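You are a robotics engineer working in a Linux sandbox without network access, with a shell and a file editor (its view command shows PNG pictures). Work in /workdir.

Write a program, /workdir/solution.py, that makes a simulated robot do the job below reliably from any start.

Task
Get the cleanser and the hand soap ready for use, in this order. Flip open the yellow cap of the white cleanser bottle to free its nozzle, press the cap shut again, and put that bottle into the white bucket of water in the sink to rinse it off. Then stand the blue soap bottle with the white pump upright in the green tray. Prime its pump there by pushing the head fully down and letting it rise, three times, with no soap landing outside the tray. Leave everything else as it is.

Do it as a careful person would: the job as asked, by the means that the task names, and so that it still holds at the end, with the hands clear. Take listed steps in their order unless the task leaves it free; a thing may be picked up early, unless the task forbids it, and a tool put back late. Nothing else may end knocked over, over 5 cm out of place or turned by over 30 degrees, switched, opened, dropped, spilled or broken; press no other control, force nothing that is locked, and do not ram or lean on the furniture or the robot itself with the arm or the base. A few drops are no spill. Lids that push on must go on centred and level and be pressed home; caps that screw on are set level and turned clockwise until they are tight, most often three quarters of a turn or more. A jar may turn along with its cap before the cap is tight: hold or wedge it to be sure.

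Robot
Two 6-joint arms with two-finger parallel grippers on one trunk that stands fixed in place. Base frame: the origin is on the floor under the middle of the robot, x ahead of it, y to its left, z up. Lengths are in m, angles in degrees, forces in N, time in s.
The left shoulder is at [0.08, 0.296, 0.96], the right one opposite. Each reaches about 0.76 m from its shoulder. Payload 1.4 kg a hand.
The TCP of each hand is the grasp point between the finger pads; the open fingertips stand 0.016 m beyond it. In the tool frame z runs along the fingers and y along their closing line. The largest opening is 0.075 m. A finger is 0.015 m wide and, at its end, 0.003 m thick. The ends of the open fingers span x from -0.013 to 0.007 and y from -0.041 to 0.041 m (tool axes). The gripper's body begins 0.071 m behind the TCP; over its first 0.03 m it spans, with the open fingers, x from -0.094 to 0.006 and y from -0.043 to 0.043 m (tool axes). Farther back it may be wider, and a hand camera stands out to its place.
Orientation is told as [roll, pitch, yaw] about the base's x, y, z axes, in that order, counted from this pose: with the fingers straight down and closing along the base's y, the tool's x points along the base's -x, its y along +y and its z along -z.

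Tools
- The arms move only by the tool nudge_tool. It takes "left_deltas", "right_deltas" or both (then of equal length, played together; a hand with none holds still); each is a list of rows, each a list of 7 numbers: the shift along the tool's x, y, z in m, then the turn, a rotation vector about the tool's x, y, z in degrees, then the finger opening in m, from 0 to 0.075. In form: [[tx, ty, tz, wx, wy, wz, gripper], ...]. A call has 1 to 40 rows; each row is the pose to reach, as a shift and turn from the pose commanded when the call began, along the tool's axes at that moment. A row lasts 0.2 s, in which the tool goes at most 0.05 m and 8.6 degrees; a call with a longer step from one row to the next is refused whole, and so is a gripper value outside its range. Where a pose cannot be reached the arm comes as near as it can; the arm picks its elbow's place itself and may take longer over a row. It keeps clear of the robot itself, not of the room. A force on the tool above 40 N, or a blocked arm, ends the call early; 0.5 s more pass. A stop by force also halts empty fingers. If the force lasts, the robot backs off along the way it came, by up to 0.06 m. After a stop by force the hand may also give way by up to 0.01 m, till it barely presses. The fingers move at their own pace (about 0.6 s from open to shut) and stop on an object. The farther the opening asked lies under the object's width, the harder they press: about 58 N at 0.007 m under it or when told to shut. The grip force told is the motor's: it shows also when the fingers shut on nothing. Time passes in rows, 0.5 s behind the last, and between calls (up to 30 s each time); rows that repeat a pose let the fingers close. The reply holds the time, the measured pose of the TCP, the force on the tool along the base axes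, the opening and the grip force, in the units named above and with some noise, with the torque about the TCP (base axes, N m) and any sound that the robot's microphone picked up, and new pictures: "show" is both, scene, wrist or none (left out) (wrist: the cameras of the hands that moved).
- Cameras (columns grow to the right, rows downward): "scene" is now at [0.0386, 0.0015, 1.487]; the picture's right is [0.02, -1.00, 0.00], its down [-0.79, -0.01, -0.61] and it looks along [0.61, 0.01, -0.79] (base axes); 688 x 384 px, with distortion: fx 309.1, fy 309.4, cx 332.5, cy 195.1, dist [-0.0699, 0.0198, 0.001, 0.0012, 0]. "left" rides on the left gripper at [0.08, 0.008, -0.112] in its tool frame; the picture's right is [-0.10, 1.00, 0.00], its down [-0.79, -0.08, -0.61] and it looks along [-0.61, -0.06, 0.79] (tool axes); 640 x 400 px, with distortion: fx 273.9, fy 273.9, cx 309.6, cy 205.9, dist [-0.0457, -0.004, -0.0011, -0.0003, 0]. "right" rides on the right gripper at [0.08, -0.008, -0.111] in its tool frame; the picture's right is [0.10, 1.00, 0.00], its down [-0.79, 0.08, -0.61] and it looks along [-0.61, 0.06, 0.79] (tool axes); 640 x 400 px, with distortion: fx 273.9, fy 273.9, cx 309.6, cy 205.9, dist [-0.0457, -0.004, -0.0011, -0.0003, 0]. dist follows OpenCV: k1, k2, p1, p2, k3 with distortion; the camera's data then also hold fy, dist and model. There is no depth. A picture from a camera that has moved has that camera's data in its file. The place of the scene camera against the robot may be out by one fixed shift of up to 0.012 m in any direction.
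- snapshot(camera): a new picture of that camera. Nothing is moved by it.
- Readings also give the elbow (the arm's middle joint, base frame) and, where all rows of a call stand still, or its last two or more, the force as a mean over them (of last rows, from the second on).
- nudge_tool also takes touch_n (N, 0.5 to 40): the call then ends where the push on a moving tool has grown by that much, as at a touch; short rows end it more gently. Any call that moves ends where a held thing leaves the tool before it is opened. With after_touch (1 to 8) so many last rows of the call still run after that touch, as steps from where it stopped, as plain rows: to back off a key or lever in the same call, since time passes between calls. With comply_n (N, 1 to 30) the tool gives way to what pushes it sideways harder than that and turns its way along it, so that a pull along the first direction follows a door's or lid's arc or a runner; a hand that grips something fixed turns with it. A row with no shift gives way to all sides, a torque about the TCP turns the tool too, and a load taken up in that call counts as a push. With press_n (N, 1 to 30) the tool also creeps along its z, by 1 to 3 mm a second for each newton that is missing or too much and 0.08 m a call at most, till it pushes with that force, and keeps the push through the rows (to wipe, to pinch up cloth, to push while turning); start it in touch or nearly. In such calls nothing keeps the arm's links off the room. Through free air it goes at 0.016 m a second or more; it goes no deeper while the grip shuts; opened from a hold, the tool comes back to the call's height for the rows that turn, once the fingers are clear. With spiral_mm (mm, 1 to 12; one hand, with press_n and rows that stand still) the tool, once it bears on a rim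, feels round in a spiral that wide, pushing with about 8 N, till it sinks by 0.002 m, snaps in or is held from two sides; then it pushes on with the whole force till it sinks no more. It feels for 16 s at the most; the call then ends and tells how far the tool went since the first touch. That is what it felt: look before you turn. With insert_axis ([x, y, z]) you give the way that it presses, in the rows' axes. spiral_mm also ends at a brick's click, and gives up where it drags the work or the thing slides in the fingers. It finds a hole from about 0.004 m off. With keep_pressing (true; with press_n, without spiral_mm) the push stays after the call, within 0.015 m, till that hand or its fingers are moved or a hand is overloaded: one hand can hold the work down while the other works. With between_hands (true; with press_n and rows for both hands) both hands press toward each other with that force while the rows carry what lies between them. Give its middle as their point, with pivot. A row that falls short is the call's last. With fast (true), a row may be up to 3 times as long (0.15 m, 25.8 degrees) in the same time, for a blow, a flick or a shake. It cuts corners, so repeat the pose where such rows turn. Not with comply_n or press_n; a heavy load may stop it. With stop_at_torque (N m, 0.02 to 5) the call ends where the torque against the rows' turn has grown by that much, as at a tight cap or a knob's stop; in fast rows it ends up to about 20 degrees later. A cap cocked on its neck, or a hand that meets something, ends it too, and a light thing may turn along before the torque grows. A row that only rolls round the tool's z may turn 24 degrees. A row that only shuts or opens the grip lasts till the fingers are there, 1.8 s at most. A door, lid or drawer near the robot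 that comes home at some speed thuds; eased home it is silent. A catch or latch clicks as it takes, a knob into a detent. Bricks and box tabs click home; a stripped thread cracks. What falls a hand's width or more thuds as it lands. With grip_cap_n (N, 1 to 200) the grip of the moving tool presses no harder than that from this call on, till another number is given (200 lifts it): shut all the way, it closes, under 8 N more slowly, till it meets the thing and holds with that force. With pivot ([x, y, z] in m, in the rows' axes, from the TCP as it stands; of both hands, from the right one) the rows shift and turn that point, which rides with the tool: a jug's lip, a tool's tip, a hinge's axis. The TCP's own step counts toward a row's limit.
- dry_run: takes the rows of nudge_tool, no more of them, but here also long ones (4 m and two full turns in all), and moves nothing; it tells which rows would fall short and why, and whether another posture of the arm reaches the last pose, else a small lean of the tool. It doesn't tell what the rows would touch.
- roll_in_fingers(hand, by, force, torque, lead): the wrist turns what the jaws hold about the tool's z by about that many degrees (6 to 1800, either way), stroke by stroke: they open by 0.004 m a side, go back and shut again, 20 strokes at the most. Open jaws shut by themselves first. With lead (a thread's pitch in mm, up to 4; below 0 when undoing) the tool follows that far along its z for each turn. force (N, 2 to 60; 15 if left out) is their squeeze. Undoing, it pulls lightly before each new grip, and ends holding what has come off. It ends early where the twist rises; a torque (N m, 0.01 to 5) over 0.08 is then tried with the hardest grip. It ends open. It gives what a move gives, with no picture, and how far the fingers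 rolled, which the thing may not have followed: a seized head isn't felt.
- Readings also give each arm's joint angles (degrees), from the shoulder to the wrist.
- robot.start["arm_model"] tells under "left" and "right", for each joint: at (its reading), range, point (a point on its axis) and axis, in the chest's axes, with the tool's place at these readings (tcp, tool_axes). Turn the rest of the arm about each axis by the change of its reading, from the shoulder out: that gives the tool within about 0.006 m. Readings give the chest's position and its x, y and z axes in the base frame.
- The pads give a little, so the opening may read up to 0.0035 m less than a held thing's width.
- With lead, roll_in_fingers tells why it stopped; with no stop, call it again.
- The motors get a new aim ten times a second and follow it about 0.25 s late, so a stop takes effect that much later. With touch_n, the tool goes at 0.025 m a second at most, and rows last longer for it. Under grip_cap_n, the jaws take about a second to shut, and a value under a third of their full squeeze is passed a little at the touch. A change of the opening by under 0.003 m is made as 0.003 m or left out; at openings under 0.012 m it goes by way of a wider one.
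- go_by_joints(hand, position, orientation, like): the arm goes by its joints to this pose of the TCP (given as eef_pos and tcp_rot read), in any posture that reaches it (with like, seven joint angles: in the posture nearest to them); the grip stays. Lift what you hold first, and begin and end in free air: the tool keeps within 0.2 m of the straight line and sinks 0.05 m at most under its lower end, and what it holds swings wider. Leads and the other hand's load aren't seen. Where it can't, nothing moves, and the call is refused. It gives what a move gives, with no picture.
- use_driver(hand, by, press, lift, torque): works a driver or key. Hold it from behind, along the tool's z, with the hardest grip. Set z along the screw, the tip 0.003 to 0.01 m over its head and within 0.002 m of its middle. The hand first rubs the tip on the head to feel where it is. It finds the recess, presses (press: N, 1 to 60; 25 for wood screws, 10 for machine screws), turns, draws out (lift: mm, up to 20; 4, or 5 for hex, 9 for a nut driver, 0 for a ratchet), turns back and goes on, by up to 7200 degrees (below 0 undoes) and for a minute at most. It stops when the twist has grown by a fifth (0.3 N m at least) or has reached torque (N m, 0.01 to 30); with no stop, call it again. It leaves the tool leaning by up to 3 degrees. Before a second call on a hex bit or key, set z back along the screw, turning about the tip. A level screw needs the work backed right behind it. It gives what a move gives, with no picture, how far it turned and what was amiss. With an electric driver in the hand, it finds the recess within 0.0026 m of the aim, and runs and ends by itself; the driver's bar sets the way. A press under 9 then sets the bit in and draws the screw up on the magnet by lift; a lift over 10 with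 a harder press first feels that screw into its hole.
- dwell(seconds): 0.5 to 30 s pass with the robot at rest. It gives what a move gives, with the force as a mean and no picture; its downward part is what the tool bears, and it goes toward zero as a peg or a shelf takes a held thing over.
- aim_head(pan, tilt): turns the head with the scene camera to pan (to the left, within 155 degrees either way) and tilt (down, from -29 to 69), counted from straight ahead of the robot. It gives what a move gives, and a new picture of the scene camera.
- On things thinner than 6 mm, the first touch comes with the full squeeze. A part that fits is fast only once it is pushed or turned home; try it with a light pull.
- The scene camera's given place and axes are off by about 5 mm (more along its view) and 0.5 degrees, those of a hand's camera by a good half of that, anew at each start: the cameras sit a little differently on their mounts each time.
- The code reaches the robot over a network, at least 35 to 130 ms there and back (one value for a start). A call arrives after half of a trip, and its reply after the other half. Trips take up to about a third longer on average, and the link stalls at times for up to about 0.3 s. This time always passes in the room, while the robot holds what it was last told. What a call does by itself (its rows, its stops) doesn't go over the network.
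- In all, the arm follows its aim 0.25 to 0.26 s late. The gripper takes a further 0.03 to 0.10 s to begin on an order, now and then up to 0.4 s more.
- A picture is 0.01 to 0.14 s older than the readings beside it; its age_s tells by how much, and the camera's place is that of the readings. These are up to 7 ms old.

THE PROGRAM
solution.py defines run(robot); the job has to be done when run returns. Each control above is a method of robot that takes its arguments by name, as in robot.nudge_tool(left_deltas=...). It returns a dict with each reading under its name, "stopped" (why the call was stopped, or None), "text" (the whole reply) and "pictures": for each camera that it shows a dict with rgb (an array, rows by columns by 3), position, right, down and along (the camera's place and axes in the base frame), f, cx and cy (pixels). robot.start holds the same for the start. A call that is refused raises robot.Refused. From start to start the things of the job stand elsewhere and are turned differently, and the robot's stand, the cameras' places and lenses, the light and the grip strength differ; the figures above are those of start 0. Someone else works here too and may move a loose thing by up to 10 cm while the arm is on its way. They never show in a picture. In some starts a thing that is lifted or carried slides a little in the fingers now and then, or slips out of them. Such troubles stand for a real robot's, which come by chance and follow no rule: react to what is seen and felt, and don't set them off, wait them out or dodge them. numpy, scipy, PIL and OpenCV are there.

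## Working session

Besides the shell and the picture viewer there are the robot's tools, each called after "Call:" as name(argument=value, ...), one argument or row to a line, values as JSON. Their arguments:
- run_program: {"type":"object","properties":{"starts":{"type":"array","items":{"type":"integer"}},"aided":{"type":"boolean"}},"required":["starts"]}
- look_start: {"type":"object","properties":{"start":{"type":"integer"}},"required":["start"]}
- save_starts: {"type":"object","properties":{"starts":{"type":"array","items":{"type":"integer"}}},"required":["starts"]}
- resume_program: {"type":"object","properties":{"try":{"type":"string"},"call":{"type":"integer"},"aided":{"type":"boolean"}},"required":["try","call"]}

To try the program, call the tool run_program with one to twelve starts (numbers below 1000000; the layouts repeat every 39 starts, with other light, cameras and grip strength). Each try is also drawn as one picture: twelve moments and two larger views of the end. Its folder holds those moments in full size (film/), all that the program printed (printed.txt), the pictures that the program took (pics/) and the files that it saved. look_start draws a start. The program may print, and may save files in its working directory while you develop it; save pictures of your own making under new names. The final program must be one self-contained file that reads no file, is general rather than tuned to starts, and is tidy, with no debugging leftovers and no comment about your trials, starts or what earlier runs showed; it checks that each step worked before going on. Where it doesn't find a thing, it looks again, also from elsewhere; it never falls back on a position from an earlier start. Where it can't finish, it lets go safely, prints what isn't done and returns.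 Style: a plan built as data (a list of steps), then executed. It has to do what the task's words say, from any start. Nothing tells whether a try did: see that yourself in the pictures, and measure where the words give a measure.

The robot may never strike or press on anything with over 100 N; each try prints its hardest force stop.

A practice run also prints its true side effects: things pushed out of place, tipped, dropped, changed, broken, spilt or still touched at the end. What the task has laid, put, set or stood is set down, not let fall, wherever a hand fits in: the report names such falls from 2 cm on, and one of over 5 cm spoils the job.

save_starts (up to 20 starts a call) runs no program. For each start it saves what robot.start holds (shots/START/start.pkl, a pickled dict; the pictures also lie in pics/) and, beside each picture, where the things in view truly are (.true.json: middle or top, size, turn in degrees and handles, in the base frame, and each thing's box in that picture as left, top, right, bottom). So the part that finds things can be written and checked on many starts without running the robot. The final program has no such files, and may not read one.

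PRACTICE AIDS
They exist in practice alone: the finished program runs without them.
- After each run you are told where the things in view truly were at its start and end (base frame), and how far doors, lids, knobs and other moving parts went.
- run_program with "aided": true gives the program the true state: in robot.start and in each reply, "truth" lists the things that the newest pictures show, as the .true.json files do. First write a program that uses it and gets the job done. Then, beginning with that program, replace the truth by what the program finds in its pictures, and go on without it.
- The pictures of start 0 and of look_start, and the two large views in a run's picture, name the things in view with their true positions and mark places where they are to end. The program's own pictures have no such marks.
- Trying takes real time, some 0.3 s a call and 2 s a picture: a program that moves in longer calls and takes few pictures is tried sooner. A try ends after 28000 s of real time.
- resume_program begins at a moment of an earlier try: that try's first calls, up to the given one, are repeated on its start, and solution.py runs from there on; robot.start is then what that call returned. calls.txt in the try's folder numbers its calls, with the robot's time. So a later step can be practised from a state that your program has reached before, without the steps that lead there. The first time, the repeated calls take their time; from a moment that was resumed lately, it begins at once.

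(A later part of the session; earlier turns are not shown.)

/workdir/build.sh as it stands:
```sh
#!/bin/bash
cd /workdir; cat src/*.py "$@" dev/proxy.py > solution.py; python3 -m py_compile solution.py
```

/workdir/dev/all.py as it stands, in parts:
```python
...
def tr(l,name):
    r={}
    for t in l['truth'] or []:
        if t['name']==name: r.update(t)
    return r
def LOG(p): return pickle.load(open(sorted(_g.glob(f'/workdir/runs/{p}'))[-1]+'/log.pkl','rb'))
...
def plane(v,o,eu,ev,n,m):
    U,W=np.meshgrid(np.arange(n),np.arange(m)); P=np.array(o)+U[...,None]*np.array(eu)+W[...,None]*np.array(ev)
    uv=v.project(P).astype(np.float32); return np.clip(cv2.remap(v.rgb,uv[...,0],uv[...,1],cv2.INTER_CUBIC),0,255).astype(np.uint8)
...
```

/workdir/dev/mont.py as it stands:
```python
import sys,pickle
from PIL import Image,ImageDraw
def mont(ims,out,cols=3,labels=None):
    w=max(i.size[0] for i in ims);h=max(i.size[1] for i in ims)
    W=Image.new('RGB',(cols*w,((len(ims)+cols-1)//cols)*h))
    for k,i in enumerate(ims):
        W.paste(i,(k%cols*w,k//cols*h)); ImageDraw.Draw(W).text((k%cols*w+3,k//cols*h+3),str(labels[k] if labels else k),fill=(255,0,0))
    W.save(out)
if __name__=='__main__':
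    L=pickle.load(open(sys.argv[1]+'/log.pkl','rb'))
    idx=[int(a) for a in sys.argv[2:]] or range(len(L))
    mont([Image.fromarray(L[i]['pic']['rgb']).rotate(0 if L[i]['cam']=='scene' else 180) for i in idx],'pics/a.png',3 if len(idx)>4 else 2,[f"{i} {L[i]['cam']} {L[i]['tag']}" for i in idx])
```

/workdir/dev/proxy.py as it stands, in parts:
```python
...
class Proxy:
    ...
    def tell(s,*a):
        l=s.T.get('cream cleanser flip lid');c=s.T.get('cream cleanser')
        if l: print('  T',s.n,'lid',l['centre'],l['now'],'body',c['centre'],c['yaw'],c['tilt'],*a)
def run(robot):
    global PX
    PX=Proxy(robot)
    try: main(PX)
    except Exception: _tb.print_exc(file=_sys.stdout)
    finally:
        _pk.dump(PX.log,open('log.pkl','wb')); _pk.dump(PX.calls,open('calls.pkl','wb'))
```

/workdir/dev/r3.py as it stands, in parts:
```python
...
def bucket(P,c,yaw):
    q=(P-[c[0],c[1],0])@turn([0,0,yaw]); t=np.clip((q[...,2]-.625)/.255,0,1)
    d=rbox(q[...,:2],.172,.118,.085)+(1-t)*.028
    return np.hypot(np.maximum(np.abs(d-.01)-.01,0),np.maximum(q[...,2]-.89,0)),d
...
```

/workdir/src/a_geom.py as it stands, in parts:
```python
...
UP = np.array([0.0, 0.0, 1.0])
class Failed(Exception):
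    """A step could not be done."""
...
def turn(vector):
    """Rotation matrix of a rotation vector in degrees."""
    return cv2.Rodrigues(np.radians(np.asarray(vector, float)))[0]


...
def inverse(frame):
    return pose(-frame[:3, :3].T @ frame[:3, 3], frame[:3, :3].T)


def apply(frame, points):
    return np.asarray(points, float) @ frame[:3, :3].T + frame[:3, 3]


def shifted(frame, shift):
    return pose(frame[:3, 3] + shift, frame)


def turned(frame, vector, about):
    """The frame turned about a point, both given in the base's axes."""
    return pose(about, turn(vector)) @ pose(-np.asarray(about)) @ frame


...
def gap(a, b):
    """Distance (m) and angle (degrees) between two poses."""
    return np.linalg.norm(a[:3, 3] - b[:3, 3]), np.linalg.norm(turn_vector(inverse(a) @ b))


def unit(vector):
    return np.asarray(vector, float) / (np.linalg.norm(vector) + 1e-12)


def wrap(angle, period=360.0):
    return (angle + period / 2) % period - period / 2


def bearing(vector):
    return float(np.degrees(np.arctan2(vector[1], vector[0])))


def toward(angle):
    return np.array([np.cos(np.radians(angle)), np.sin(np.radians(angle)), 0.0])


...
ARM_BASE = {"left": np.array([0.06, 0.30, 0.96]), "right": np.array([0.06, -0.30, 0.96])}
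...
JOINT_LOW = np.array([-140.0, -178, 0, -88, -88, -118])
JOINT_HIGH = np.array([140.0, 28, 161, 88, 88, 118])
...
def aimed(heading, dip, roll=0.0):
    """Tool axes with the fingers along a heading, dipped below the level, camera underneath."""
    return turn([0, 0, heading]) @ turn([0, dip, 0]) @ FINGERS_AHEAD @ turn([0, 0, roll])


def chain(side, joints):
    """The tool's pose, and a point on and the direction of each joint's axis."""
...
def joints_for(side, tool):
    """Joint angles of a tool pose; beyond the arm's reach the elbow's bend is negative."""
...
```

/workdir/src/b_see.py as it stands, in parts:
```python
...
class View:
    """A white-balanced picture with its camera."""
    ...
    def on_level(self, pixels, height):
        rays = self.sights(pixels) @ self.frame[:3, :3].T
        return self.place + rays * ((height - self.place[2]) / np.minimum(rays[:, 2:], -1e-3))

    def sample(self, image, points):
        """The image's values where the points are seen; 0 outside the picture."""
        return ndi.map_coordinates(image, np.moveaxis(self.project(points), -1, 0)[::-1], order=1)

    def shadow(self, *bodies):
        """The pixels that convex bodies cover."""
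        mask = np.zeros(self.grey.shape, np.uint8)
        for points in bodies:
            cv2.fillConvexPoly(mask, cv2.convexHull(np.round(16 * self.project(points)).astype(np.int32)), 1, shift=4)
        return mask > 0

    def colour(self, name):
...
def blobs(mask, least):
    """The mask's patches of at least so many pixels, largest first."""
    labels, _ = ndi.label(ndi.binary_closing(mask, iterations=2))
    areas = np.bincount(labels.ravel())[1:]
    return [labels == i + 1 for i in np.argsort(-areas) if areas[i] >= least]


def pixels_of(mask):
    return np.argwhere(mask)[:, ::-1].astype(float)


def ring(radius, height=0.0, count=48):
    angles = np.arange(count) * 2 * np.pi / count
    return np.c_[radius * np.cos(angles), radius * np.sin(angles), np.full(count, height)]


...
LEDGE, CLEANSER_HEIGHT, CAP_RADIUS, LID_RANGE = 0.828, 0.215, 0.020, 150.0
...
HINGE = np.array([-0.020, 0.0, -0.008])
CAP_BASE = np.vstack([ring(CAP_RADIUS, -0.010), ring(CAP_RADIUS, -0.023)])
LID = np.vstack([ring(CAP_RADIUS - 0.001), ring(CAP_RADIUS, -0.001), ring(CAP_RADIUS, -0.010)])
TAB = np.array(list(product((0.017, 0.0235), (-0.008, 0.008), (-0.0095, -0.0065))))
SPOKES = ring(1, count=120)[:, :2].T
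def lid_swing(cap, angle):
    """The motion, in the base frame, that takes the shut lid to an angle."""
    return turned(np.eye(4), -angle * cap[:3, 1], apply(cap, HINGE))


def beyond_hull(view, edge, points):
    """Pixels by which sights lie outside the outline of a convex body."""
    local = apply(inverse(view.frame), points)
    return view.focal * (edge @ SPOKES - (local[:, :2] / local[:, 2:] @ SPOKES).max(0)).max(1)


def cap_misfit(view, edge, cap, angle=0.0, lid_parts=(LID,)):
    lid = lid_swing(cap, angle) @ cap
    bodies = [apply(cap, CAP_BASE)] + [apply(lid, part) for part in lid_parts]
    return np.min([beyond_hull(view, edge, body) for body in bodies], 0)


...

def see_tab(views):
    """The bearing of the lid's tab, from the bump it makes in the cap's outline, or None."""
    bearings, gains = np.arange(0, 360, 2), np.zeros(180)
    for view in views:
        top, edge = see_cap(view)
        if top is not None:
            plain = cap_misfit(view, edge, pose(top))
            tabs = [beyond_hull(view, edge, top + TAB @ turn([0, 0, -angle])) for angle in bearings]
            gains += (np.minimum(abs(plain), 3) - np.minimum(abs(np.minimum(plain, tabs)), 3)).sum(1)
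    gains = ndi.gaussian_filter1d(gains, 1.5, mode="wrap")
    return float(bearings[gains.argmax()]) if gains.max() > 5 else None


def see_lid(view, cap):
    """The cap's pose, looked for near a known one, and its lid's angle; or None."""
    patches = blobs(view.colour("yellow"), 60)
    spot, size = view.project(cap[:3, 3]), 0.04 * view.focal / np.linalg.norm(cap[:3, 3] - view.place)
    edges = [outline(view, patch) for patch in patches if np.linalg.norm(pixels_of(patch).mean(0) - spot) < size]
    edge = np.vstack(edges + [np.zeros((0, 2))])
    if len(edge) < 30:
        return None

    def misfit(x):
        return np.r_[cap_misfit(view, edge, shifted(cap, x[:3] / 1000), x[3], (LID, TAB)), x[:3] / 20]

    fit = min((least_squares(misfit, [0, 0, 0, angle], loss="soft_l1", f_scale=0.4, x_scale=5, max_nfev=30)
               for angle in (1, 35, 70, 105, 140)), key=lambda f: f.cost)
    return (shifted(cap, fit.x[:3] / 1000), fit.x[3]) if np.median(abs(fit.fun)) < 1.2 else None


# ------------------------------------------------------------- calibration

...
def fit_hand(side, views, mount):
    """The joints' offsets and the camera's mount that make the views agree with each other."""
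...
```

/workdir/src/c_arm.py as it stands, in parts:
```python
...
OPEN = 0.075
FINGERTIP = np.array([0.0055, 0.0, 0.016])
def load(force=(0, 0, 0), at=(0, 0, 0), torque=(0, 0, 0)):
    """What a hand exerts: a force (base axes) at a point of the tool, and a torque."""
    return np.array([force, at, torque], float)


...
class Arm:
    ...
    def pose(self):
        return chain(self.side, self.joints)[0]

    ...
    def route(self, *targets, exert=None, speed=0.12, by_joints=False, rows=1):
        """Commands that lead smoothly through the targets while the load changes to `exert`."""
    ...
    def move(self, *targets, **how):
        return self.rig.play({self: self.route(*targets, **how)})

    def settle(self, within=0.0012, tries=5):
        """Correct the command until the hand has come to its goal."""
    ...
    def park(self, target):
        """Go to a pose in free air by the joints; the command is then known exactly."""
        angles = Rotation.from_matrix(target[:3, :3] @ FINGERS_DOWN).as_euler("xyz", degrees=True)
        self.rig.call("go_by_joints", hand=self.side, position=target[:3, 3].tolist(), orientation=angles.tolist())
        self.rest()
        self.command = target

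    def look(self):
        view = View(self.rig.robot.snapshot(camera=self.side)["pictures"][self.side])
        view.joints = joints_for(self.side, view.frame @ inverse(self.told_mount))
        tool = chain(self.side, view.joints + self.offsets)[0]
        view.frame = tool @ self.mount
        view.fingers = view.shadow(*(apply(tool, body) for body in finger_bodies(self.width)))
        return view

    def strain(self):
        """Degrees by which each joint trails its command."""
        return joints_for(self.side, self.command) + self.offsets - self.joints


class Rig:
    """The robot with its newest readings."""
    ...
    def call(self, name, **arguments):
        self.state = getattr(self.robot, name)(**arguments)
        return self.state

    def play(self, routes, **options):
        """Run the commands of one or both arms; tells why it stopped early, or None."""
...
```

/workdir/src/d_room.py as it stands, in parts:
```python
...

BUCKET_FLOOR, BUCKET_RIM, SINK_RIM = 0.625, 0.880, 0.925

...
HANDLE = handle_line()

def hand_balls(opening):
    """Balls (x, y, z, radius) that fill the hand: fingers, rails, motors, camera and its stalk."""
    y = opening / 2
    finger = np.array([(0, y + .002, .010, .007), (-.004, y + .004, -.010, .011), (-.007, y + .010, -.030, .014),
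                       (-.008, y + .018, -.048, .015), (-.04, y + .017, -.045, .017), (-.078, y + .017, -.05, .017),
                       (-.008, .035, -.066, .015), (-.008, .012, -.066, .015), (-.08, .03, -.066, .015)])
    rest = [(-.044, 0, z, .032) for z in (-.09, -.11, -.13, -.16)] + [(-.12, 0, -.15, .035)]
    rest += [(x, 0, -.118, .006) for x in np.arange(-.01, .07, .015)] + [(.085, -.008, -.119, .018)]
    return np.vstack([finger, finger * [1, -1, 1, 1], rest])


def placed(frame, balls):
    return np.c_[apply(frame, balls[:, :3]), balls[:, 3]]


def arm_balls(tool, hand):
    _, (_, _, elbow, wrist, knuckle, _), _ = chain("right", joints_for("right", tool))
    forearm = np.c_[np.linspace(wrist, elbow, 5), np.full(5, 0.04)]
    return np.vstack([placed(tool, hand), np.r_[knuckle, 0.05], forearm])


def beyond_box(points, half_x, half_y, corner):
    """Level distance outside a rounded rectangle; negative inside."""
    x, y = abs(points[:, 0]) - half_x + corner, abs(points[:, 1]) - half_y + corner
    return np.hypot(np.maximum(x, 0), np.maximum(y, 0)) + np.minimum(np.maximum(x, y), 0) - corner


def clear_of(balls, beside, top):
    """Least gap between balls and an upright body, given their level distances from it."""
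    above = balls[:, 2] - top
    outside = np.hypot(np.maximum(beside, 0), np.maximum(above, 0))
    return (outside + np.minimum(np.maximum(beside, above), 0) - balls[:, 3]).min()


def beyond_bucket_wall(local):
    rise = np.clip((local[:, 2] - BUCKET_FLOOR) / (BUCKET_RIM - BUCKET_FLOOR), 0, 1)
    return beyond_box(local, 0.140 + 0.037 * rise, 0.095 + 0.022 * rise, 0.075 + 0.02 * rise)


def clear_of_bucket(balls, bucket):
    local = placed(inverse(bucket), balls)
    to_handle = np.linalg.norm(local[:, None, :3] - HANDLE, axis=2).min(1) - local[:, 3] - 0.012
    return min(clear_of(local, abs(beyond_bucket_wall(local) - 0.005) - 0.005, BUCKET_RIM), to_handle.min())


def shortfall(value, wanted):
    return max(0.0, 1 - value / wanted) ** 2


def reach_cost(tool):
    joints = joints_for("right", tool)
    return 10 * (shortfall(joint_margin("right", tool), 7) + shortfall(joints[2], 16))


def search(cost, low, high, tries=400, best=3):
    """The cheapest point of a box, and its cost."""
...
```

```bash
cd /workdir && python3 - <<'E'
s=open('src/b_see.py').read()
a=s.index('def see_tab'); b=s.index('def see_lid')
s=s[:a]+'''def label_points():
    """Yellow places of the labels and their outward normals: a field under the tab, a frame behind."""
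    spokes = ring(1, count=160)
    rim = spokes / (abs(spokes / [0.023, 0.040, 1]) ** 2.8).sum(1, keepdims=True) ** (1 / 2.8)
    depths = np.arange(0.080, 0.14, 0.002)
    points = np.vstack([rim - depth * UP for depth in depths])
    normals = np.tile(np.cross(np.roll(rim, -1, 0) - np.roll(rim, 1, 0), UP), (len(depths), 1))
    x, y, depth = points[:, 0], abs(points[:, 1]), -points[:, 2]
    yellow = np.where(x > 0, y < 0.0365, (y < 0.032) & (depth > 0.096) & ((depth < 0.108) | (y > 0.028)))
    return points[yellow], normals[yellow]


def see_tab(views, top):
    """The bearing of the lid's tab, which lies over the bottle's front label."""
    (points, normals), bearings, scores = label_points(), np.arange(0, 360, 2), np.zeros(180)
    for view in views:
        yellow = view.colour("yellow") - 0.35
        for k, angle in enumerate(bearings):
            cap = pose(top, turn([0, 0, angle]))
            facing = np.maximum(normals @ unit(apply(inverse(cap), view.place)), 0)
            scores[k] += facing @ view.sample(yellow, apply(cap, points))
    return float(bearings[ndi.gaussian_filter1d(scores, 1.5, mode="wrap").argmax()])


'''+s[b:]
d=open('src/d_room.py').read(); a=d.index('BUCKET_FLOOR, B'); b=d.index('def hand_balls')
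s=s.replace('# ------------------------------------------------------------- calibration','''# ---------------------------------------------------- bucket, tray and counter

'''+d[a:b]+'''def descend(cost, start, steps):
    """The nearest minimum of a rough cost, and its value."""
    corners = np.vstack([np.zeros(len(steps)), np.eye(len(steps))])
    fit = minimize(lambda x: cost(*(start + x * steps)), corners[0], method="Nelder-Mead",
                   options={"initial_simplex": corners, "xatol": 0.03, "fatol": np.inf})
    return start + fit.x * steps, fit.fun


def upright(x, y, yaw, z=0.0):
    return pose([x, y, z], turn([0, 0, yaw]))


def see_bucket(scene, hand_views=()):
    """The bucket's pose, from its green handle, or None."""
    def depth_in_green(view):
        green = view.colour("deep green")
        depth = ndi.distance_transform_edt(green) - ndi.distance_transform_edt(~green)
        return ndi.gaussian_filter(np.clip(depth + 3, 0, 14), 1)

    def cost(x, y, yaw):
        return -sum(view.sample(depth, apply(upright(x, y, yaw), HANDLE)).mean() for view, depth in depths)

    patches = [scene.on_level(pixels_of(patch), BUCKET_RIM) for patch in blobs(scene.colour("deep green"), 120)]
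    patches = [spots for spots in patches if np.linalg.norm(spots.mean(0)[:2] - [0.65, 0.0]) < 0.35]
    if not patches:
        return None
    depths = [(scene, depth_in_green(scene))]
    starts = [np.r_[(patches[0].mean(0) - turn([0, 0, yaw]) @ HANDLE.mean(0))[:2], yaw] for yaw in range(0, 360, 20)]
    best, value = min((descend(cost, start, [0.02, 0.02, 8]) for start in starts), key=lambda fit: fit[1])
    if value > -3:
        return None
    depths += [(view, depth_in_green(view)) for view in hand_views]
    return upright(*descend(cost, best, [0.005, 0.005, 2])[0])


def tray_outline(half_x, half_y, height):
    corner = ring(0.018, height, 24) + [1e-6, 1e-6, 0]
    return corner + np.sign(corner) * [half_x - 0.018, half_y - 0.018, 0]


TRAY_FLOOR, TRAY_RIM, TRAY_HALF = 0.918, 0.954, np.array([0.100, 0.075])
TRAY = np.vstack([tray_outline(*TRAY_HALF, TRAY_RIM), tray_outline(*TRAY_HALF - 0.004, TRAY_FLOOR - 0.003)])


def see_tray(scene, hidden):
    """The green tray's pose, or None; `hidden` marks the pixels that the arm covers."""
    def cost(x, y, yaw):
        cover = scene.shadow(apply(upright(x, y, yaw), TRAY))
        return (2 * (green & ~cover).sum() + (cover & ~green & ~hidden).sum()) / max((cover & ~hidden).sum(), 1)

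    pale = ndi.binary_opening(scene.colour("pale green") & ~ndi.binary_dilation(scene.colour("deep green")), iterations=2)
    for green in blobs(pale, 400)[:3]:
        x, y, _ = scene.on_level(pixels_of(green), TRAY_RIM - 0.015).mean(0)
        best, value = min((descend(cost, np.array([x, y, yaw]), [0.015, 0.015, 12]) for yaw in (0, 45, 90, -45)),
                          key=lambda fit: fit[1])
        if value < 0.4:
            return upright(*best)
    return None


def see_counter_edge(scene):
    """How far ahead the counter begins: where the dark cabinet gives way to its pale top."""
    ahead = np.arange(0.2, 0.6, 0.002)
    grid = np.stack(np.meshgrid(ahead, np.linspace(-0.1, 0.1, 21), [0.875], indexing="ij"), -1)[:, :, 0]
    shade = np.log(np.median(scene.sample(scene.grey, grid), 1) + 10)
    return float(ahead[ndi.gaussian_filter1d(shade, 4, order=1, mode="nearest").argmax()])


# ------------------------------------------------------------- calibration''')
open('src/b_see.py','w').write(s); open('src/d_room.py','w').write(d[:a]+d[b:])
E
cat > /tmp/t2.py <<'E'
import sys,json; sys.path[:0]=['dev']
from all import *
ims=[]
for st in range(39):
    v=View(pickle.load(open(f'shots/{st}/start.pkl','rb'))['pictures']['scene']); J=json.load(open(f'shots/{st}/pics/000_scene.true.json')); l={'truth':J if isinstance(J,list) else J['things']}
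    b=tr(l,'bucket'); t=time.time(); B=see_bucket(v); t=time.time()-t; d=tr(l,'soil level dial')
    print(st,None if B is None else (((B[:2,3]-b['centre'][:2])*1e3).round().tolist(),round(wrap(bearing(B[:3,0])-b['yaw']),1)),round(see_counter_edge(v)-(d['centre'][0]-.581 if d else 0),3),end=' | ')
for r in('011_start6','011_start13','011_start20','011_start34','010_start4','010_start12','010_start1'):
    l=LOG(r)[0]; v=View(l['pic']); b=tr(l,'peg tray'); t=time.time(); B=see_tray(v,v.fingers); print(r,None if B is None else (((B[:2,3]-b['centre'][:2])*1e3).round().tolist(),round(wrap(bearing(B[:3,0])-b['yaw'],180),1)),time.time()-t)
    if r in('010_start4','010_start12'):
        im=plane(v,[1,.45,.925],[0,-.001,0],[-.001,0,0],1050,700).copy()
        for x in range(0,1050,50):
            for y in range(0,700,50): cv2.circle(im,(x,y),3 if x==450 and y==500 else 1,(255,0,0),-1)
        ims.append(Image.fromarray(im))
mont(ims[1:],'pics/a.png',1)
E
python3 /tmp/t2.py
```

```text
0 ([16.0, -5.0], 0.4) 0.37 | 1 ([17.0, 7.0], 0.6) 0.472 | 2 ([8.0, -9.0], 1.1) 0.36 | 3 ([3.0, 0.0], -1.5) 0.36 | 4 ([14.0, -3.0], 0.9) 0.366 | 5 ([8.0, 1.0], -0.6) 0.368 | 6 ([15.0, -7.0], -0.5) 0.37 | 7 ([3.0, -9.0], -0.6) 0.358 | 8 ([11.0, -6.0], -0.9) 0.366 | 9 ([14.0, -4.0], -0.2) 0.37 | 10 ([19.0, -5.0], 0.3) 0.424 | 11 ([9.0, -0.0], 0.3) 0.368 | 12 ([11.0, -8.0], -1.7) 0.366 | 13 ([12.0, 8.0], 1.6) 0.368 | 14 ([8.0, -2.0], -0.3) 0.36 | 15 ([14.0, -8.0], -0.5) 0.374 | 16 ([21.0, -1.0], 0.3) 0.376 | 17 ([3.0, -0.0], -0.6) 0.358 | 18 ([9.0, -1.0], -0.7) 0.416 | 19 ([16.0, -5.0], -1.9) 0.424 | 20 ([23.0, -2.0], 0.1) 0.378 | 21 ([13.0, -7.0], -0.1) 0.366 | 22 ([13.0, 6.0], -4.8) 0.37 | 23 ([18.0, -8.0], -1.1) 0.37 | 24 ([18.0, -0.0], -0.9) 0.37 | 25 ([21.0, -6.0], 0.1) 0.372 | 26 ([6.0, -2.0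], -0.7) 0.364 | 27 ([21.0, -13.0], 0.6) 0.372 | 28 ([18.0, 4.0], 1.6) 0.374 | 29 ([7.0, -12.0], -0.3) 0.36 | 30 ([8.0, 12.0], -2.4) 0.368 | 31 ([14.0, -12.0], 0.7) 0.364 | 32 ([16.0, -10.0], -0.4) 0.37 | 33 ([8.0, -2.0], -1.3) 0.366 | 34 ([14.0, 2.0], -3.5) 0.366 | 35 ([15.0, -2.0], 0.7) 0.368 | 36 ([5.0, -1.0], -1.1) 0.362 | 37 ([26.0, -7.0], -0.5) 0.384 | 38 ([10.0, 0.0], 0.7) 0.366 | 011_start6 ([9.0, -9.0], 0.5) 0.09034061431884766
011_start13 ([12.0, 1.0], 0.9) 0.09866619110107422
011_start20 ([19.0, -4.0], -0.4) 0.09845232963562012
011_start34 ([6.0, -10.0], -0.4) 0.09955596923828125
010_start4 ([11.0, -9.0], -1.1) 0.10324716567993164
010_start12 ([8.0, -14.0], -0.9) 0.09561395645141602
010_start1 ([12.0, 3.0], 0.0) 0.09641432762145996
```

View /workdir/pics/a.png

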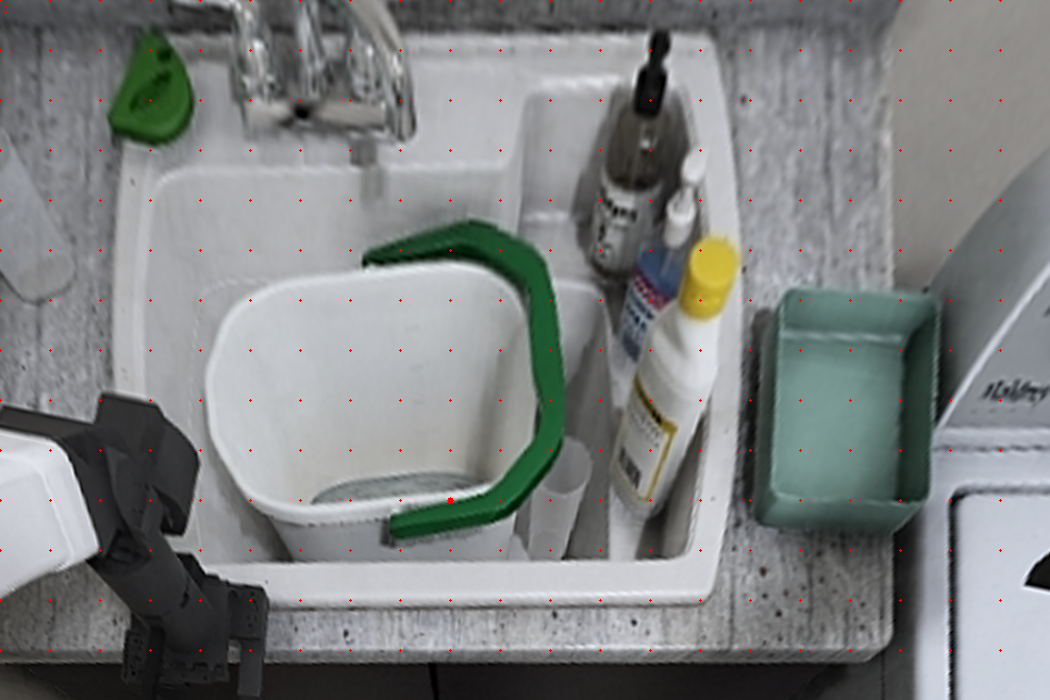

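```bash
cd /workdir && python3 - <<'E'
s=open('src/b_see.py').read()
s=s.replace('''    return np.min([beyond_hull(view, edge, body) for body in bodies], 0)
''','''    misfit = np.min([beyond_hull(view, edge, body) for body in bodies], 0)
    if apply(inverse(cap), view.place)[2] < CAP_FOOT[0, 2]:
        misfit = np.maximum(misfit, -beyond_hull(view, edge, apply(cap, CAP_FOOT)))
    return misfit
''').replace("CAP_BASE = np.vstack([ring(CAP_RADIUS, -0.010), ring(CAP_RADIUS, -0.023)])","CAP_FOOT = ring(CAP_RADIUS, -0.023)\nCAP_BASE = np.vstack([ring(CAP_RADIUS, -0.010), CAP_FOOT])")
s=s.replace("def cap_misfit(view, edge, cap, angle=0.0, lid_parts=(LID,)):\n",'def cap_misfit(view, edge, cap, angle=0.0, lid_parts=(LID,)):\n    """Pixels by which sights miss the cap\'s outline; from below, the neck hides its underside."""\n')
s=s.replace("(-0.008, 0.008), (-0.0095, -0.0065)","(-0.007, 0.007), (-0.0085, -0.0065)")
open('src/b_see.py','w').write(s)
s=open('src/d_room.py').read()
s+='''
class Room:
    """Where things were last seen."""

    def __init__(self):
        self.sink_front = self.sink_side = None
        self.bucket = self.tray = self.cap = self.pump = None

    def clearance(self, balls, bottles=True):
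        x, y = balls[:, 0] - self.sink_front, balls[:, 1] - self.sink_side
        gaps = [clear_of(balls, np.minimum(x, y), SINK_RIM), clear_of(balls, np.maximum(0.10 - x, y + 0.22), 1.11)]
        if self.bucket is not None:
            gaps.append(clear_of_bucket(balls, self.bucket))
        if self.tray is not None:
            gaps.append(clear_of(balls, beyond_box(placed(inverse(self.tray), balls), *TRAY_HALF, 0.018), TRAY_RIM))
        for top in (self.cap, self.pump) if bottles else ():
            if top is not None:
                beside = np.linalg.norm(balls[:, :2] - top[:2, 3], axis=1)
                gaps += [clear_of(balls, beside - 0.024, top[2, 3]), clear_of(balls, beside - 0.04, top[2, 3] - 0.045)]
        return min(gaps)

    def hand_clearance(self, tool, opening=OPEN, bottles=True):
        return self.clearance(arm_balls(tool, hand_balls(opening)), bottles)

    def allows(self, tools, opening=OPEN):
        return all(reach_cost(tool) < 0.5 and self.hand_clearance(tool, opening, False) > 0.008 for tool in tools)

    def way(self, start, end):
        """Poses that lead the empty hand by its joints from one pose to another, clear of everything."""
        ends = np.array([joints_for("right", start), joints_for("right", end)])
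        tight = [(tool, self.hand_clearance(tool) - 0.003) for tool in (start, end)]

        def free(joints):
            tool = chain("right", joints)[0]
            wanted = min(0.025, *(least + 0.15 * gap(tool, there)[0] for there, least in tight))
            return self.hand_clearance(tool) >= wanted

        chance = np.random.default_rng(0)
        for scatter in np.linspace(0, 1, 600):
            vias = np.linspace(*ends, 4)[1:3] + (scatter > 0) * (4 + 25 * scatter) * chance.normal(size=(2, 6))
            vias = np.clip(vias, JOINT_LOW + 5, JOINT_HIGH - 5)
            knots = [ends[0], *vias, ends[1]]
            steps = (j for a, b in zip(knots, knots[1:]) for j in np.linspace(a, b, 3 + int(abs(a - b).max() / 3)))
            if all(map(free, vias)) and all(map(free, steps)):
                return [chain("right", via)[0] for via in vias] + [end]
        raise Failed("no free way for the hand")

'''
s=s.replace("def hand_balls","@lru_cache\ndef hand_balls")
open('src/d_room.py','w').write(s)
E
sed -i '1i from functools import lru_cache' src/a_geom.py
cat > src/e_job.py <<'E'

# ----------------------------------------------------------------- the job

# Joint angles at which the hand camera overlooks the sink from well above it.
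OVERLOOKS = [(-22, -100, 76, 66, 42, -50), (-5, -120, 100, 55, 20, 20), (8, -105, 80, 74, 8, -35),
             (35, -92, 72, 76, -8, 5), (38, -78, 54, 64, -40, 58), (30, -50, 28, 54, -10, -20),
             (16, -72, 44, 58, 2, 5)]
ASIDE = pose([0.30, -0.47, 1.10], aimed(-10, 50))
CLEANSER_WEIGHT = 6.8
CLEANSER = np.array([(0, y, z, 0.024) for y, z in product((-0.017, 0.017), (-0.2, -0.16, -0.12, -0.08))])


def natural_heading(place):
    return bearing(place - ARM_BASE["right"])


def backed(tool, distance):
    return tool @ pose([0, 0, -distance])


def tip_at(place, axes):
    return pose(place - axes @ FINGERTIP, axes)


class Job:
    def __init__(self, robot):
        self.rig, self.room = Rig(robot), Room()
        self.arm = self.rig.right
        self.scene_shift = np.zeros(3)

    def go(self, target):
        self.arm.move(*self.room.way(self.arm.goal, target), speed=0.18, by_joints=True)

    def look_from_head(self, pan=-12, tilt=48):
        view = View(self.rig.call("aim_head", pan=pan, tilt=tilt)["pictures"]["scene"])
        view.frame = shifted(view.frame, self.scene_shift)
        return view

    def look_down_at(self, top, heading, height=0.04):
        """A view of a bottle's top from close by, as steep as the arm allows."""
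        for step in range(14):
            tool = pose(top + height * UP - (0.04 + 0.005 * step) * toward(heading), aimed(heading, 56 - 2.5 * step))
            if reach_cost(tool) == 0 and self.room.hand_clearance(tool) > 0.02:
                self.go(tool)
                return [self.arm.look()]
        return []

    def survey(self):
        arm, room, rig = self.arm, self.room, self.rig
        rig.play({a: a.route(shifted(a.pose, (1.07 - a.pose[2, 3]) * UP)) for a in (rig.left, rig.right)})
        rig.left.park(pose([0.22, 0.36, 1.07], aimed(15, 70)))
        arm.park(ASIDE)
        scene, views = self.look_from_head(), []
        for joints in OVERLOOKS:
            arm.move(chain("right", joints)[0], speed=0.2, by_joints=True)
            views.append(arm.look())
        arm.calibrate(views)
        tops = [top for top, _ in map(see_cap, views) if top is not None]
        top = np.median(tops, 0)
        spots = [scene.on_level(pixels_of(patch), top[2] - 0.011).mean(0) for patch in blobs(scene.colour("yellow"), 60)]
        shift = min(((top - spot) * [1, 1, 0] for spot in spots), key=np.linalg.norm, default=np.zeros(3))
        if np.linalg.norm(shift) < 0.06:
            self.scene_shift, scene.frame = shift, shifted(scene.frame, shift)
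        room.sink_front, room.sink_side = see_counter_edge(scene) + 0.075, top[1] - 0.04
        room.bucket, room.tray, room.cap = see_bucket(scene, views), see_tray(scene, scene.fingers), pose(top)
        close = [view for off in (45, -40, 0) for view in self.look_down_at(top, natural_heading(top) + off)]
        arm.calibrate(views + close)
        top = np.mean([top for top, _ in map(see_cap, close) if top is not None], 0)
        room.cap, room.bucket = pose(top, turn([0, 0, see_tab(views + close, top)])), see_bucket(scene, views + close)
        PX.survey(self)  # DEV

    # The flip lid

    def hinge_heading(self):
        natural = natural_heading(self.room.cap[:3, 3])
        return natural + wrap(bearing(self.room.cap[:3, 1]) - natural, 180)

    def lid_grip(self, dip, angle):
        """The fingers across the lid, from its tab to its hinge side."""
        cap, axes = self.room.cap, aimed(self.hinge_heading(), dip)
        middle = apply(cap, [0.002, 0, HINGE[2]])
        return lid_swing(cap, angle) @ turned(pose(middle - 0.006 * axes[:, 0], axes), 6 * cap[:3, 1], middle)

    def lid_fork(self, dip, angle):
        """The fingers on either face of the raised lid."""
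        cap, heading = self.room.cap, self.hinge_heading()
        place = apply(lid_swing(cap, 90) @ cap, [0.004, 0, -0.005]) + 0.006 * toward(heading)
        return lid_swing(cap, angle - 90) @ tip_at(place, aimed(heading, dip))

    def lid_press(self, angle):
        """The shut fingertips on the lid's top."""
        cap, heading = self.room.cap, self.hinge_heading()
        return tip_at(apply(lid_swing(cap, angle) @ cap, [0.005, 0, 0]) + 0.002 * toward(heading), aimed(heading, 25))

    def lid_angle(self):
        seen = see_lid(self.arm.look(), self.room.cap)
        PX.tell('seen', None if seen is None else (round(seen[1], 1), ((seen[0] - self.room.cap)[:3, 3] * 1e3).round(1)), 'err', ((self.arm.pose - self.arm.goal)[:3, 3] * 1e3).round(1), self.arm.width)  # DEV
        if seen is None:
            raise Failed("the cap is not where it was")
        return seen

    def open_cap(self):
        arm, room, dip = self.arm, self.room, 16
        self.go(backed(self.lid_grip(dip, 0), 0.05))
        room.cap, _ = self.lid_angle()
        arm.move(self.lid_grip(dip, 0))
        room.cap, _ = self.lid_angle()
        arm.move(self.lid_grip(dip, 0))
        arm.settle(0.0008)
        self.lid_angle()  # DEV
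        arm.grip(0)
        arm.move(*(self.lid_grip(dip, angle) for angle in range(5, 71, 5)), speed=0.06)
        self.lid_angle()  # DEV
        arm.grip(0.056)
        arm.move(shifted(arm.goal, -0.045 * toward(self.hinge_heading())))
        _, angle = self.lid_angle()
        arm.move(backed(self.lid_fork(dip, angle), 0.035))
        room.cap, angle = self.lid_angle()
        arm.opening = 0.03
        arm.move(self.lid_fork(dip, angle), speed=0.04)
        arm.settle()
        arm.grip(0.015)
        arm.move(*(self.lid_fork(dip, a) for a in np.linspace(angle, 152, 12)), speed=0.08)
        self.lid_angle()

    def shut_cap(self):
        arm, room, dip = self.arm, self.room, 16
        arm.move(*(self.lid_fork(dip, a) for a in np.linspace(145, 42, 14)), speed=0.08)
        self.lid_angle()  # DEV
        arm.move(shifted(arm.goal, -0.04 * toward(self.hinge_heading())))
        arm.opening = 0.0
        arm.move(shifted(self.lid_press(90), -0.04 * toward(self.hinge_heading())))
        room.cap, angle = self.lid_angle()
        arm.move(self.lid_press(angle + 30))
        arm.settle()
        arm.move(*(self.lid_press(a) for a in np.linspace(angle + 20, 0, 10)), speed=0.03)
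        for force in (3, 6, 9, 12, 16):
            self.lid_angle()  # DEV
            arm.move(exert=load(-force * UP, FINGERTIP), speed=0.03)
        arm.move(exert=load(), speed=0.05)
        arm.move(shifted(arm.goal, 0.025 * UP))
        arm.grip(OPEN)
        room.cap, angle = self.lid_angle()

    # The bucket

    def cap_grip(self, heading, dip):
        return tip_at(apply(self.room.cap, [0.002, 0, -0.028]) + 0.014 * toward(heading), aimed(heading, dip))

    def way_into_bucket(self, dip):
        """Its cost, and the hand's poses from the grip on the ledge to the bucket's floor."""
        room, grip = self.room, self.cap_grip(self.hinge_heading(), dip)
        held, low = placed(inverse(grip) @ room.cap, CLEANSER), grip[2, 3] - LEDGE + BUCKET_FLOOR

        def tool_at(z, x, y, heading, pitch):
            return pose([x, y, z], aimed(heading, pitch))

        def cost(z, *where, inside=True):
            tool = tool_at(z, *where)
            bottle = placed(inverse(room.bucket) @ tool, held)
            to_wall = (-beyond_bucket_wall(bottle) - bottle[:, 3]).min() if inside else 1
            return (shortfall(room.hand_clearance(tool, 0.055, False), 0.03) + reach_cost(tool)
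                    + 0.3 * shortfall(to_wall, 0.012 + 0.08 * (z - low)) + ((where[3] - dip) / 14) ** 4)

        def next_to(where, z, rise, **how):
            span = np.array([1, 1, 400, 250]) * rise
            return search(lambda *new: cost(z, *new, **how) + 0.1 * (((new - where) / span) ** 2).sum(),
                          where - span, where + span, tries=20, best=1)[0]

        x, y = room.bucket[:2, 3]
        where, value = search(lambda *new: cost(low, *new), [x - 0.15, y - 0.15, -10, dip - 8],
                              [x + 0.1, y + 0.15, 85, dip + 8], tries=1200, best=5)
        rises, tools = [0, 0.02, 0.04, 0.06, 0.08, 0.105, 0.14, 0.19, 0.25, 0.305], [tool_at(low, *where)]
        for before, rise in zip(rises, rises[1:]):
            where = next_to(where, low + rise, rise - before)
            tools.append(tool_at(low + rise, *where))
            print(rise, where, round(room.hand_clearance(tools[-1], 0.055, False), 3))  # DEV
        lifted = next_to(np.r_[grip[:2, 3], self.hinge_heading(), dip], low + rises[-1], 0.04, inside=False)
        return value + reach_cost(grip), [grip, tool_at(low + rises[-1], *lifted), *tools[::-1]]

    def rinse(self):
        arm, room = self.arm, self.room
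        value, (grip, lifted, *descent) = min(map(self.way_into_bucket, (30,)), key=lambda plan: plan[0])
        print(value, descent[-1][:3, 3], room.hand_clearance(descent[-1], 0.055, False))  # DEV
        arm.move(grip)
        arm.settle()
        arm.grip(0)
        arm.move(exert=load(CLEANSER_WEIGHT * UP))
        arm.move(lifted, descent[0])
        arm.settle(0.003)
        arm.look(); PX.hand(arm)  # DEV
        arm.move(*descent[1:5])
        arm.settle(0.002)
        arm.look(); PX.hand(arm)  # DEV
        arm.move(*descent[5:], speed=0.05)
        self.look_from_head(); PX.hand(arm)  # DEV
        arm.move(exert=load(), speed=0.02)
        self.look_from_head(); PX.hand(arm)  # DEV
        arm.grip(0.065)
        arm.move(*descent[-2::-1], speed=0.08)
        room.cap = None
        arm.opening = OPEN
        self.go(ASIDE)
        self.look_from_head(); PX.hand(arm)  # DEV

E
cat > dev/e4.py <<'E'
def main(robot):
    j=Job(robot); j.survey(); j.open_cap(); j.shut_cap(); j.rinse()
    s=np.array(robot.T['hand soap bottle']['centre'])+robot.D; s[2]=.985; j.room.pump=pose(s)
    for off in (35,-35,0): j.look_down_at(s,natural_heading(s)+off)
E
python3 - <<'E'
s=open('/workdir/dev/proxy.py').read()
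s=s.replace('''def run(robot):''','''    def survey(s,j):
        r=j.room; c=np.array(s.T['cream cleanser flip lid']['centre'])+[0,0,.005]; s.D=D=r.cap[:3,3]-c
        e=lambda F,n,p:None if F is None else (((F[:2,3]-D[:2]-s.T[n]['centre'][:2])*1e3).round().tolist(),round(wrap(bearing(F[:3,0])-s.T[n]['yaw'],p),1))
        print('off',j.arm.offsets.round(1),'mount',((j.arm.mount-j.arm.told_mount)[:3,3]*1e3).round(1),'D',(D*1e3).round(1),'tab',round(wrap(bearing(r.cap[:3,0])+90-s.T['cream cleanser']['yaw'])),'bucket',e(r.bucket,'bucket',360),'tray',e(r.tray,'peg tray',180),'front',round(r.sink_front-D[0],3))
        _pk.dump((j.arm.offsets,j.arm.mount,j.arm.told_mount,D,j.scene_shift),open('cal.pkl','wb'))
    def hand(s,a,*x): s.tell('at',a.pose[:3,3].round(3),'err',((a.pose-a.goal)[:3,3]*1e3).round(1),'strain',a.strain().round(1),a.width,*x)
def run(robot):''').replace("'lid',l['centre'],l['now']","'lid',l['now']")
open('/workdir/dev/proxy.py','w').write(s)
s=open('/workdir/src/c_arm.py').read()
s=s.replace('''    def strain(self):''','''    def calibrate(self, views):
        """Learn from the hand camera's views how the hand truly stands, and correct those views."""
        self.offsets, self.mount, frames = fit_hand(self.side, views, self.told_mount)
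        self.goal = chain(self.side, joints_for(self.side, self.command) + self.offsets - self.lag - self.bias)[0]
        for view, frame in zip(views, frames):
            view.frame = frame

    def strain(self):''')
open('/workdir/src/c_arm.py','w').write(s)
E
./build.sh dev/e4.py
```

```text
(no output)
```

Call:
run_program(
  starts=[4],
  aided=true,
)

```text
start 4: the program ran to its end; ended at 157 s after 102 calls; force stops 0; side effects: none; picture: runs/012_start4/film.png
truly, at the start (base frame, m): cream cleanser flip lid middle [0.544, -0.205, 1.038], turned to -0.0 degrees (shut 0.0, open 150.0); cream cleanser middle [0.544, -0.205, 0.931], turned -1.0 degrees; bucket middle [0.653, 0.079, 0.751], turned -84.0 degrees; hand soap bottle middle [0.759, -0.211, 0.894], turned -132.0 degrees; hand soap pump middle [0.76, -0.208, 0.976], slid to -0.0 (shut 0.0, open 0.009); peg tray middle [0.5, -0.365, 0.934], turned 0.0 degrees; bucket handle middle [0.667, -0.056, 0.886], turned to -0.0 degrees (shut 0.0, open 164.0); tall plastic cup middle [0.665, -0.132, 0.695], turned -90.0 degrees; soil level dial middle [0.581, -0.554, 1.024], turned to 76.0 degrees (shut 0.0, open 114.0)
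truly, at the end (base frame, m): cream cleanser flip lid middle [0.657, 0.104, 0.836], turned to -0.0 degrees (shut 0.0, open 150.0); cream cleanser middle [0.657, 0.104, 0.729], turned 70.0 degrees; bucket middle [0.649, 0.076, 0.751], turned -86.0 degrees; hand soap bottle middle [0.759, -0.211, 0.894], turned -132.0 degrees; hand soap pump middle [0.76, -0.208, 0.976], slid to -0.0 (shut 0.0, open 0.009); castile soap pump middle [0.846, -0.183, 0.98], slid to -0.0 (shut 0.0, open 0.009); bucket handle middle [0.66, -0.06, 0.886], turned to -0.0 degrees (shut 0.0, open 164.0); castile soap bottle middle [0.851, -0.184, 0.897], turned -90.0 degrees; peg tray middle [0.5, -0.365, 0.934], turned 0.0 degrees; tall plastic cup middle [0.665, -0.132, 0.695], turned -90.0 degrees; swivel spout middle [0.814, 0.088, 1.019], turned to 35.5 degrees (shut -35.0, open 60.0); soil level dial middle [0.581, -0.554, 1.024], turned to 76.0 degrees (shut 0.0, open 114.0); cold tap handle middle [0.877, 0.075, 0.969], turned to 0.0 degrees (shut 0.0, open 80.0); wash temperature dial middle [0.581, -0.662, 1.024], turned to 76.0 degrees (shut 0.0, open 114.0)
truly, parts that move: cream cleanser flip lid turns from 0 (shut) to 150 (open) degrees: -0 at the start, -0 to 142.4 on the way, -0 at the end; hand soap pump slides from 0 (shut) to 9 (open) mm: -0 at the start, -0 to -0 on the way, -0 at the end; bucket handle turns from 0 (shut) to 164 (open) degrees: -0 at the start, -0 to -0 on the way, -0 at the end; soil level dial turns from 0 (shut) to 114 (open) degrees: 76 at the start, 76 to 76 on the way, 76 at the end; outlet test button slides from 0 (shut) to 2 (open) mm: -0 at the start, -0 to -0 on the way, -0 at the end; outlet reset button slides from 0 (shut) to 2 (open)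 mm: -0 at the start, -0 to -0 on the way, -0 at the end; swivel spout turns from -35 (shut) to 60 (open) degrees: 35.5 at the start, 35.5 to 35.5 on the way, 35.5 at the end; wash temperature dial turns from 0 (shut) to 114 (open) degrees: 76 at the start, 76 to 76 on the way, 76 at the end
 0.0555
  T 50 lid 142.4 body [0.544, -0.205, 0.931] -1.0 0 seen (np.float64(17.1), array([-0.8,  5.7, -2.6])) err [-2.6 -1.3 -2.5] 0.0144
  T 52 lid 42.0 body [0.544, -0.205, 0.931] -1.0 0 seen (np.float64(44.0), array([ 0.8, -0.7, -1.6])) err [-1.4 -0.8 -2.6] 0.0148
  T 55 lid 30.1 body [0.544, -0.205, 0.931] -1.0 0 seen (np.float64(30.9), array([-3.6,  2.8, -0.4])) err [-2.2 -1.8 -3.3] 0.0
  ~~ 58 heard click
  T 59 lid -0.0 body [0.544, -0.205, 0.931] -1.0 0 seen (np.float64(2.4), array([ 4.1, -2.9,  0. ])) err [1.2 1.3 0.5] 0.0
  T 61 lid -0.0 body [0.544, -0.205, 0.931] -1.0 0 seen (np.float64(2.4), array([ 3.9, -2.9, -0.9])) err [ 0.   0.2 -0.7] 0.0
  T 63 lid -0.0 body [0.544, -0.205, 0.931] -1.0 0 seen (np.float64(2.4), array([ 3.5, -2.4, -2.5])) err [-0.1  0.5 -2. ] 0.0
  T 65 lid -0.0 body [0.544, -0.205, 0.931] -1.0 0 seen (np.float64(2.2), array([ 2.5, -1.9, -3.8])) err [-1.1 -0.1 -3.7] 0.0
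  T 67 lid -0.0 body [0.544, -0.205, 0.931] -1.0 0 seen (np.float64(2.2), array([ 1.7, -2.2, -5.6])) err [-2.5  0.5 -5. ] 0.0
  !! 68 stopped in row 3 (right hand): the arm was blocked (hand on something outside); the commanded pose is now the measured one
  T 72 lid -0.0 body [0.544, -0.205, 0.931] -1.0 0 seen (np.float64(0.8), array([ 4.2, -0.8, -0.4])) err [ -5.8  -0.3 -10.7] 0.0751
0.02 [ 0.6488  0.1052 61.8882 22.7109] 0.021
0.04 [ 0.6484  0.1038 62.007  22.5245] 0.022
0.06 [ 0.6475  0.1022 61.8943 22.4426] 0.023
0.08 [ 0.6462  0.1002 61.686  22.2799] 0.023
0.105 [ 0.6429  0.1012 60.2322 22.3233] 0.022
0.14 [ 0.6309  0.0955 57.6053 24.8602] 0.033
0.19 [ 0.6146  0.0883 54.2387 25.887 ] 0.078
0.25 [ 0.598   0.0718 49.2081 25.3426] 0.134
0.305 [ 0.595   0.036  41.5469 23.1896] 0.169
0.23951807079022933 [0.6475 0.106  0.8236] 0.016592960864226885
  T 81 lid 0.3 body [0.598, 0.04, 1.027] 46.0 7 at [0.594 0.038 1.127] err [-1.   2.1 -1.6] strain [ 0.3 -1.6 -5.8 -7.3 -0.1 -1.3] 0.0414
  T 88 lid 0.2 body [0.633, 0.096, 0.802] 64.0 4 at [0.635 0.095 0.903] err [ -7.9  -5.8 -25.7] strain [ -0.6   6.  -22.7   2.8   1.    0.1] 0.0414
  T 90 lid 0.3 body [0.648, 0.101, 0.731] 65.0 6 at [0.643 0.104 0.831] err [-4.1 -2.2  7. ] strain [ -0.1   9.2 -24.8   5.    0.3  -1. ] 0.0414
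  T 92 lid -0.0 body [0.648, 0.103, 0.731] 65.0 5 at [0.643 0.106 0.827] err [-4.2 -0.   3.7] strain [ -0.3  11.5 -22.8  11.5  -0.9  -1.3] 0.0414
  T 96 lid -0.0 body [0.657, 0.104, 0.729] 70.0 0 at [ 0.312 -0.487  1.141] err [ 11.6 -16.9  41.2] strain [-1.3 -3.2  4.5 -3.   2.5  0.6] 0.0751
```

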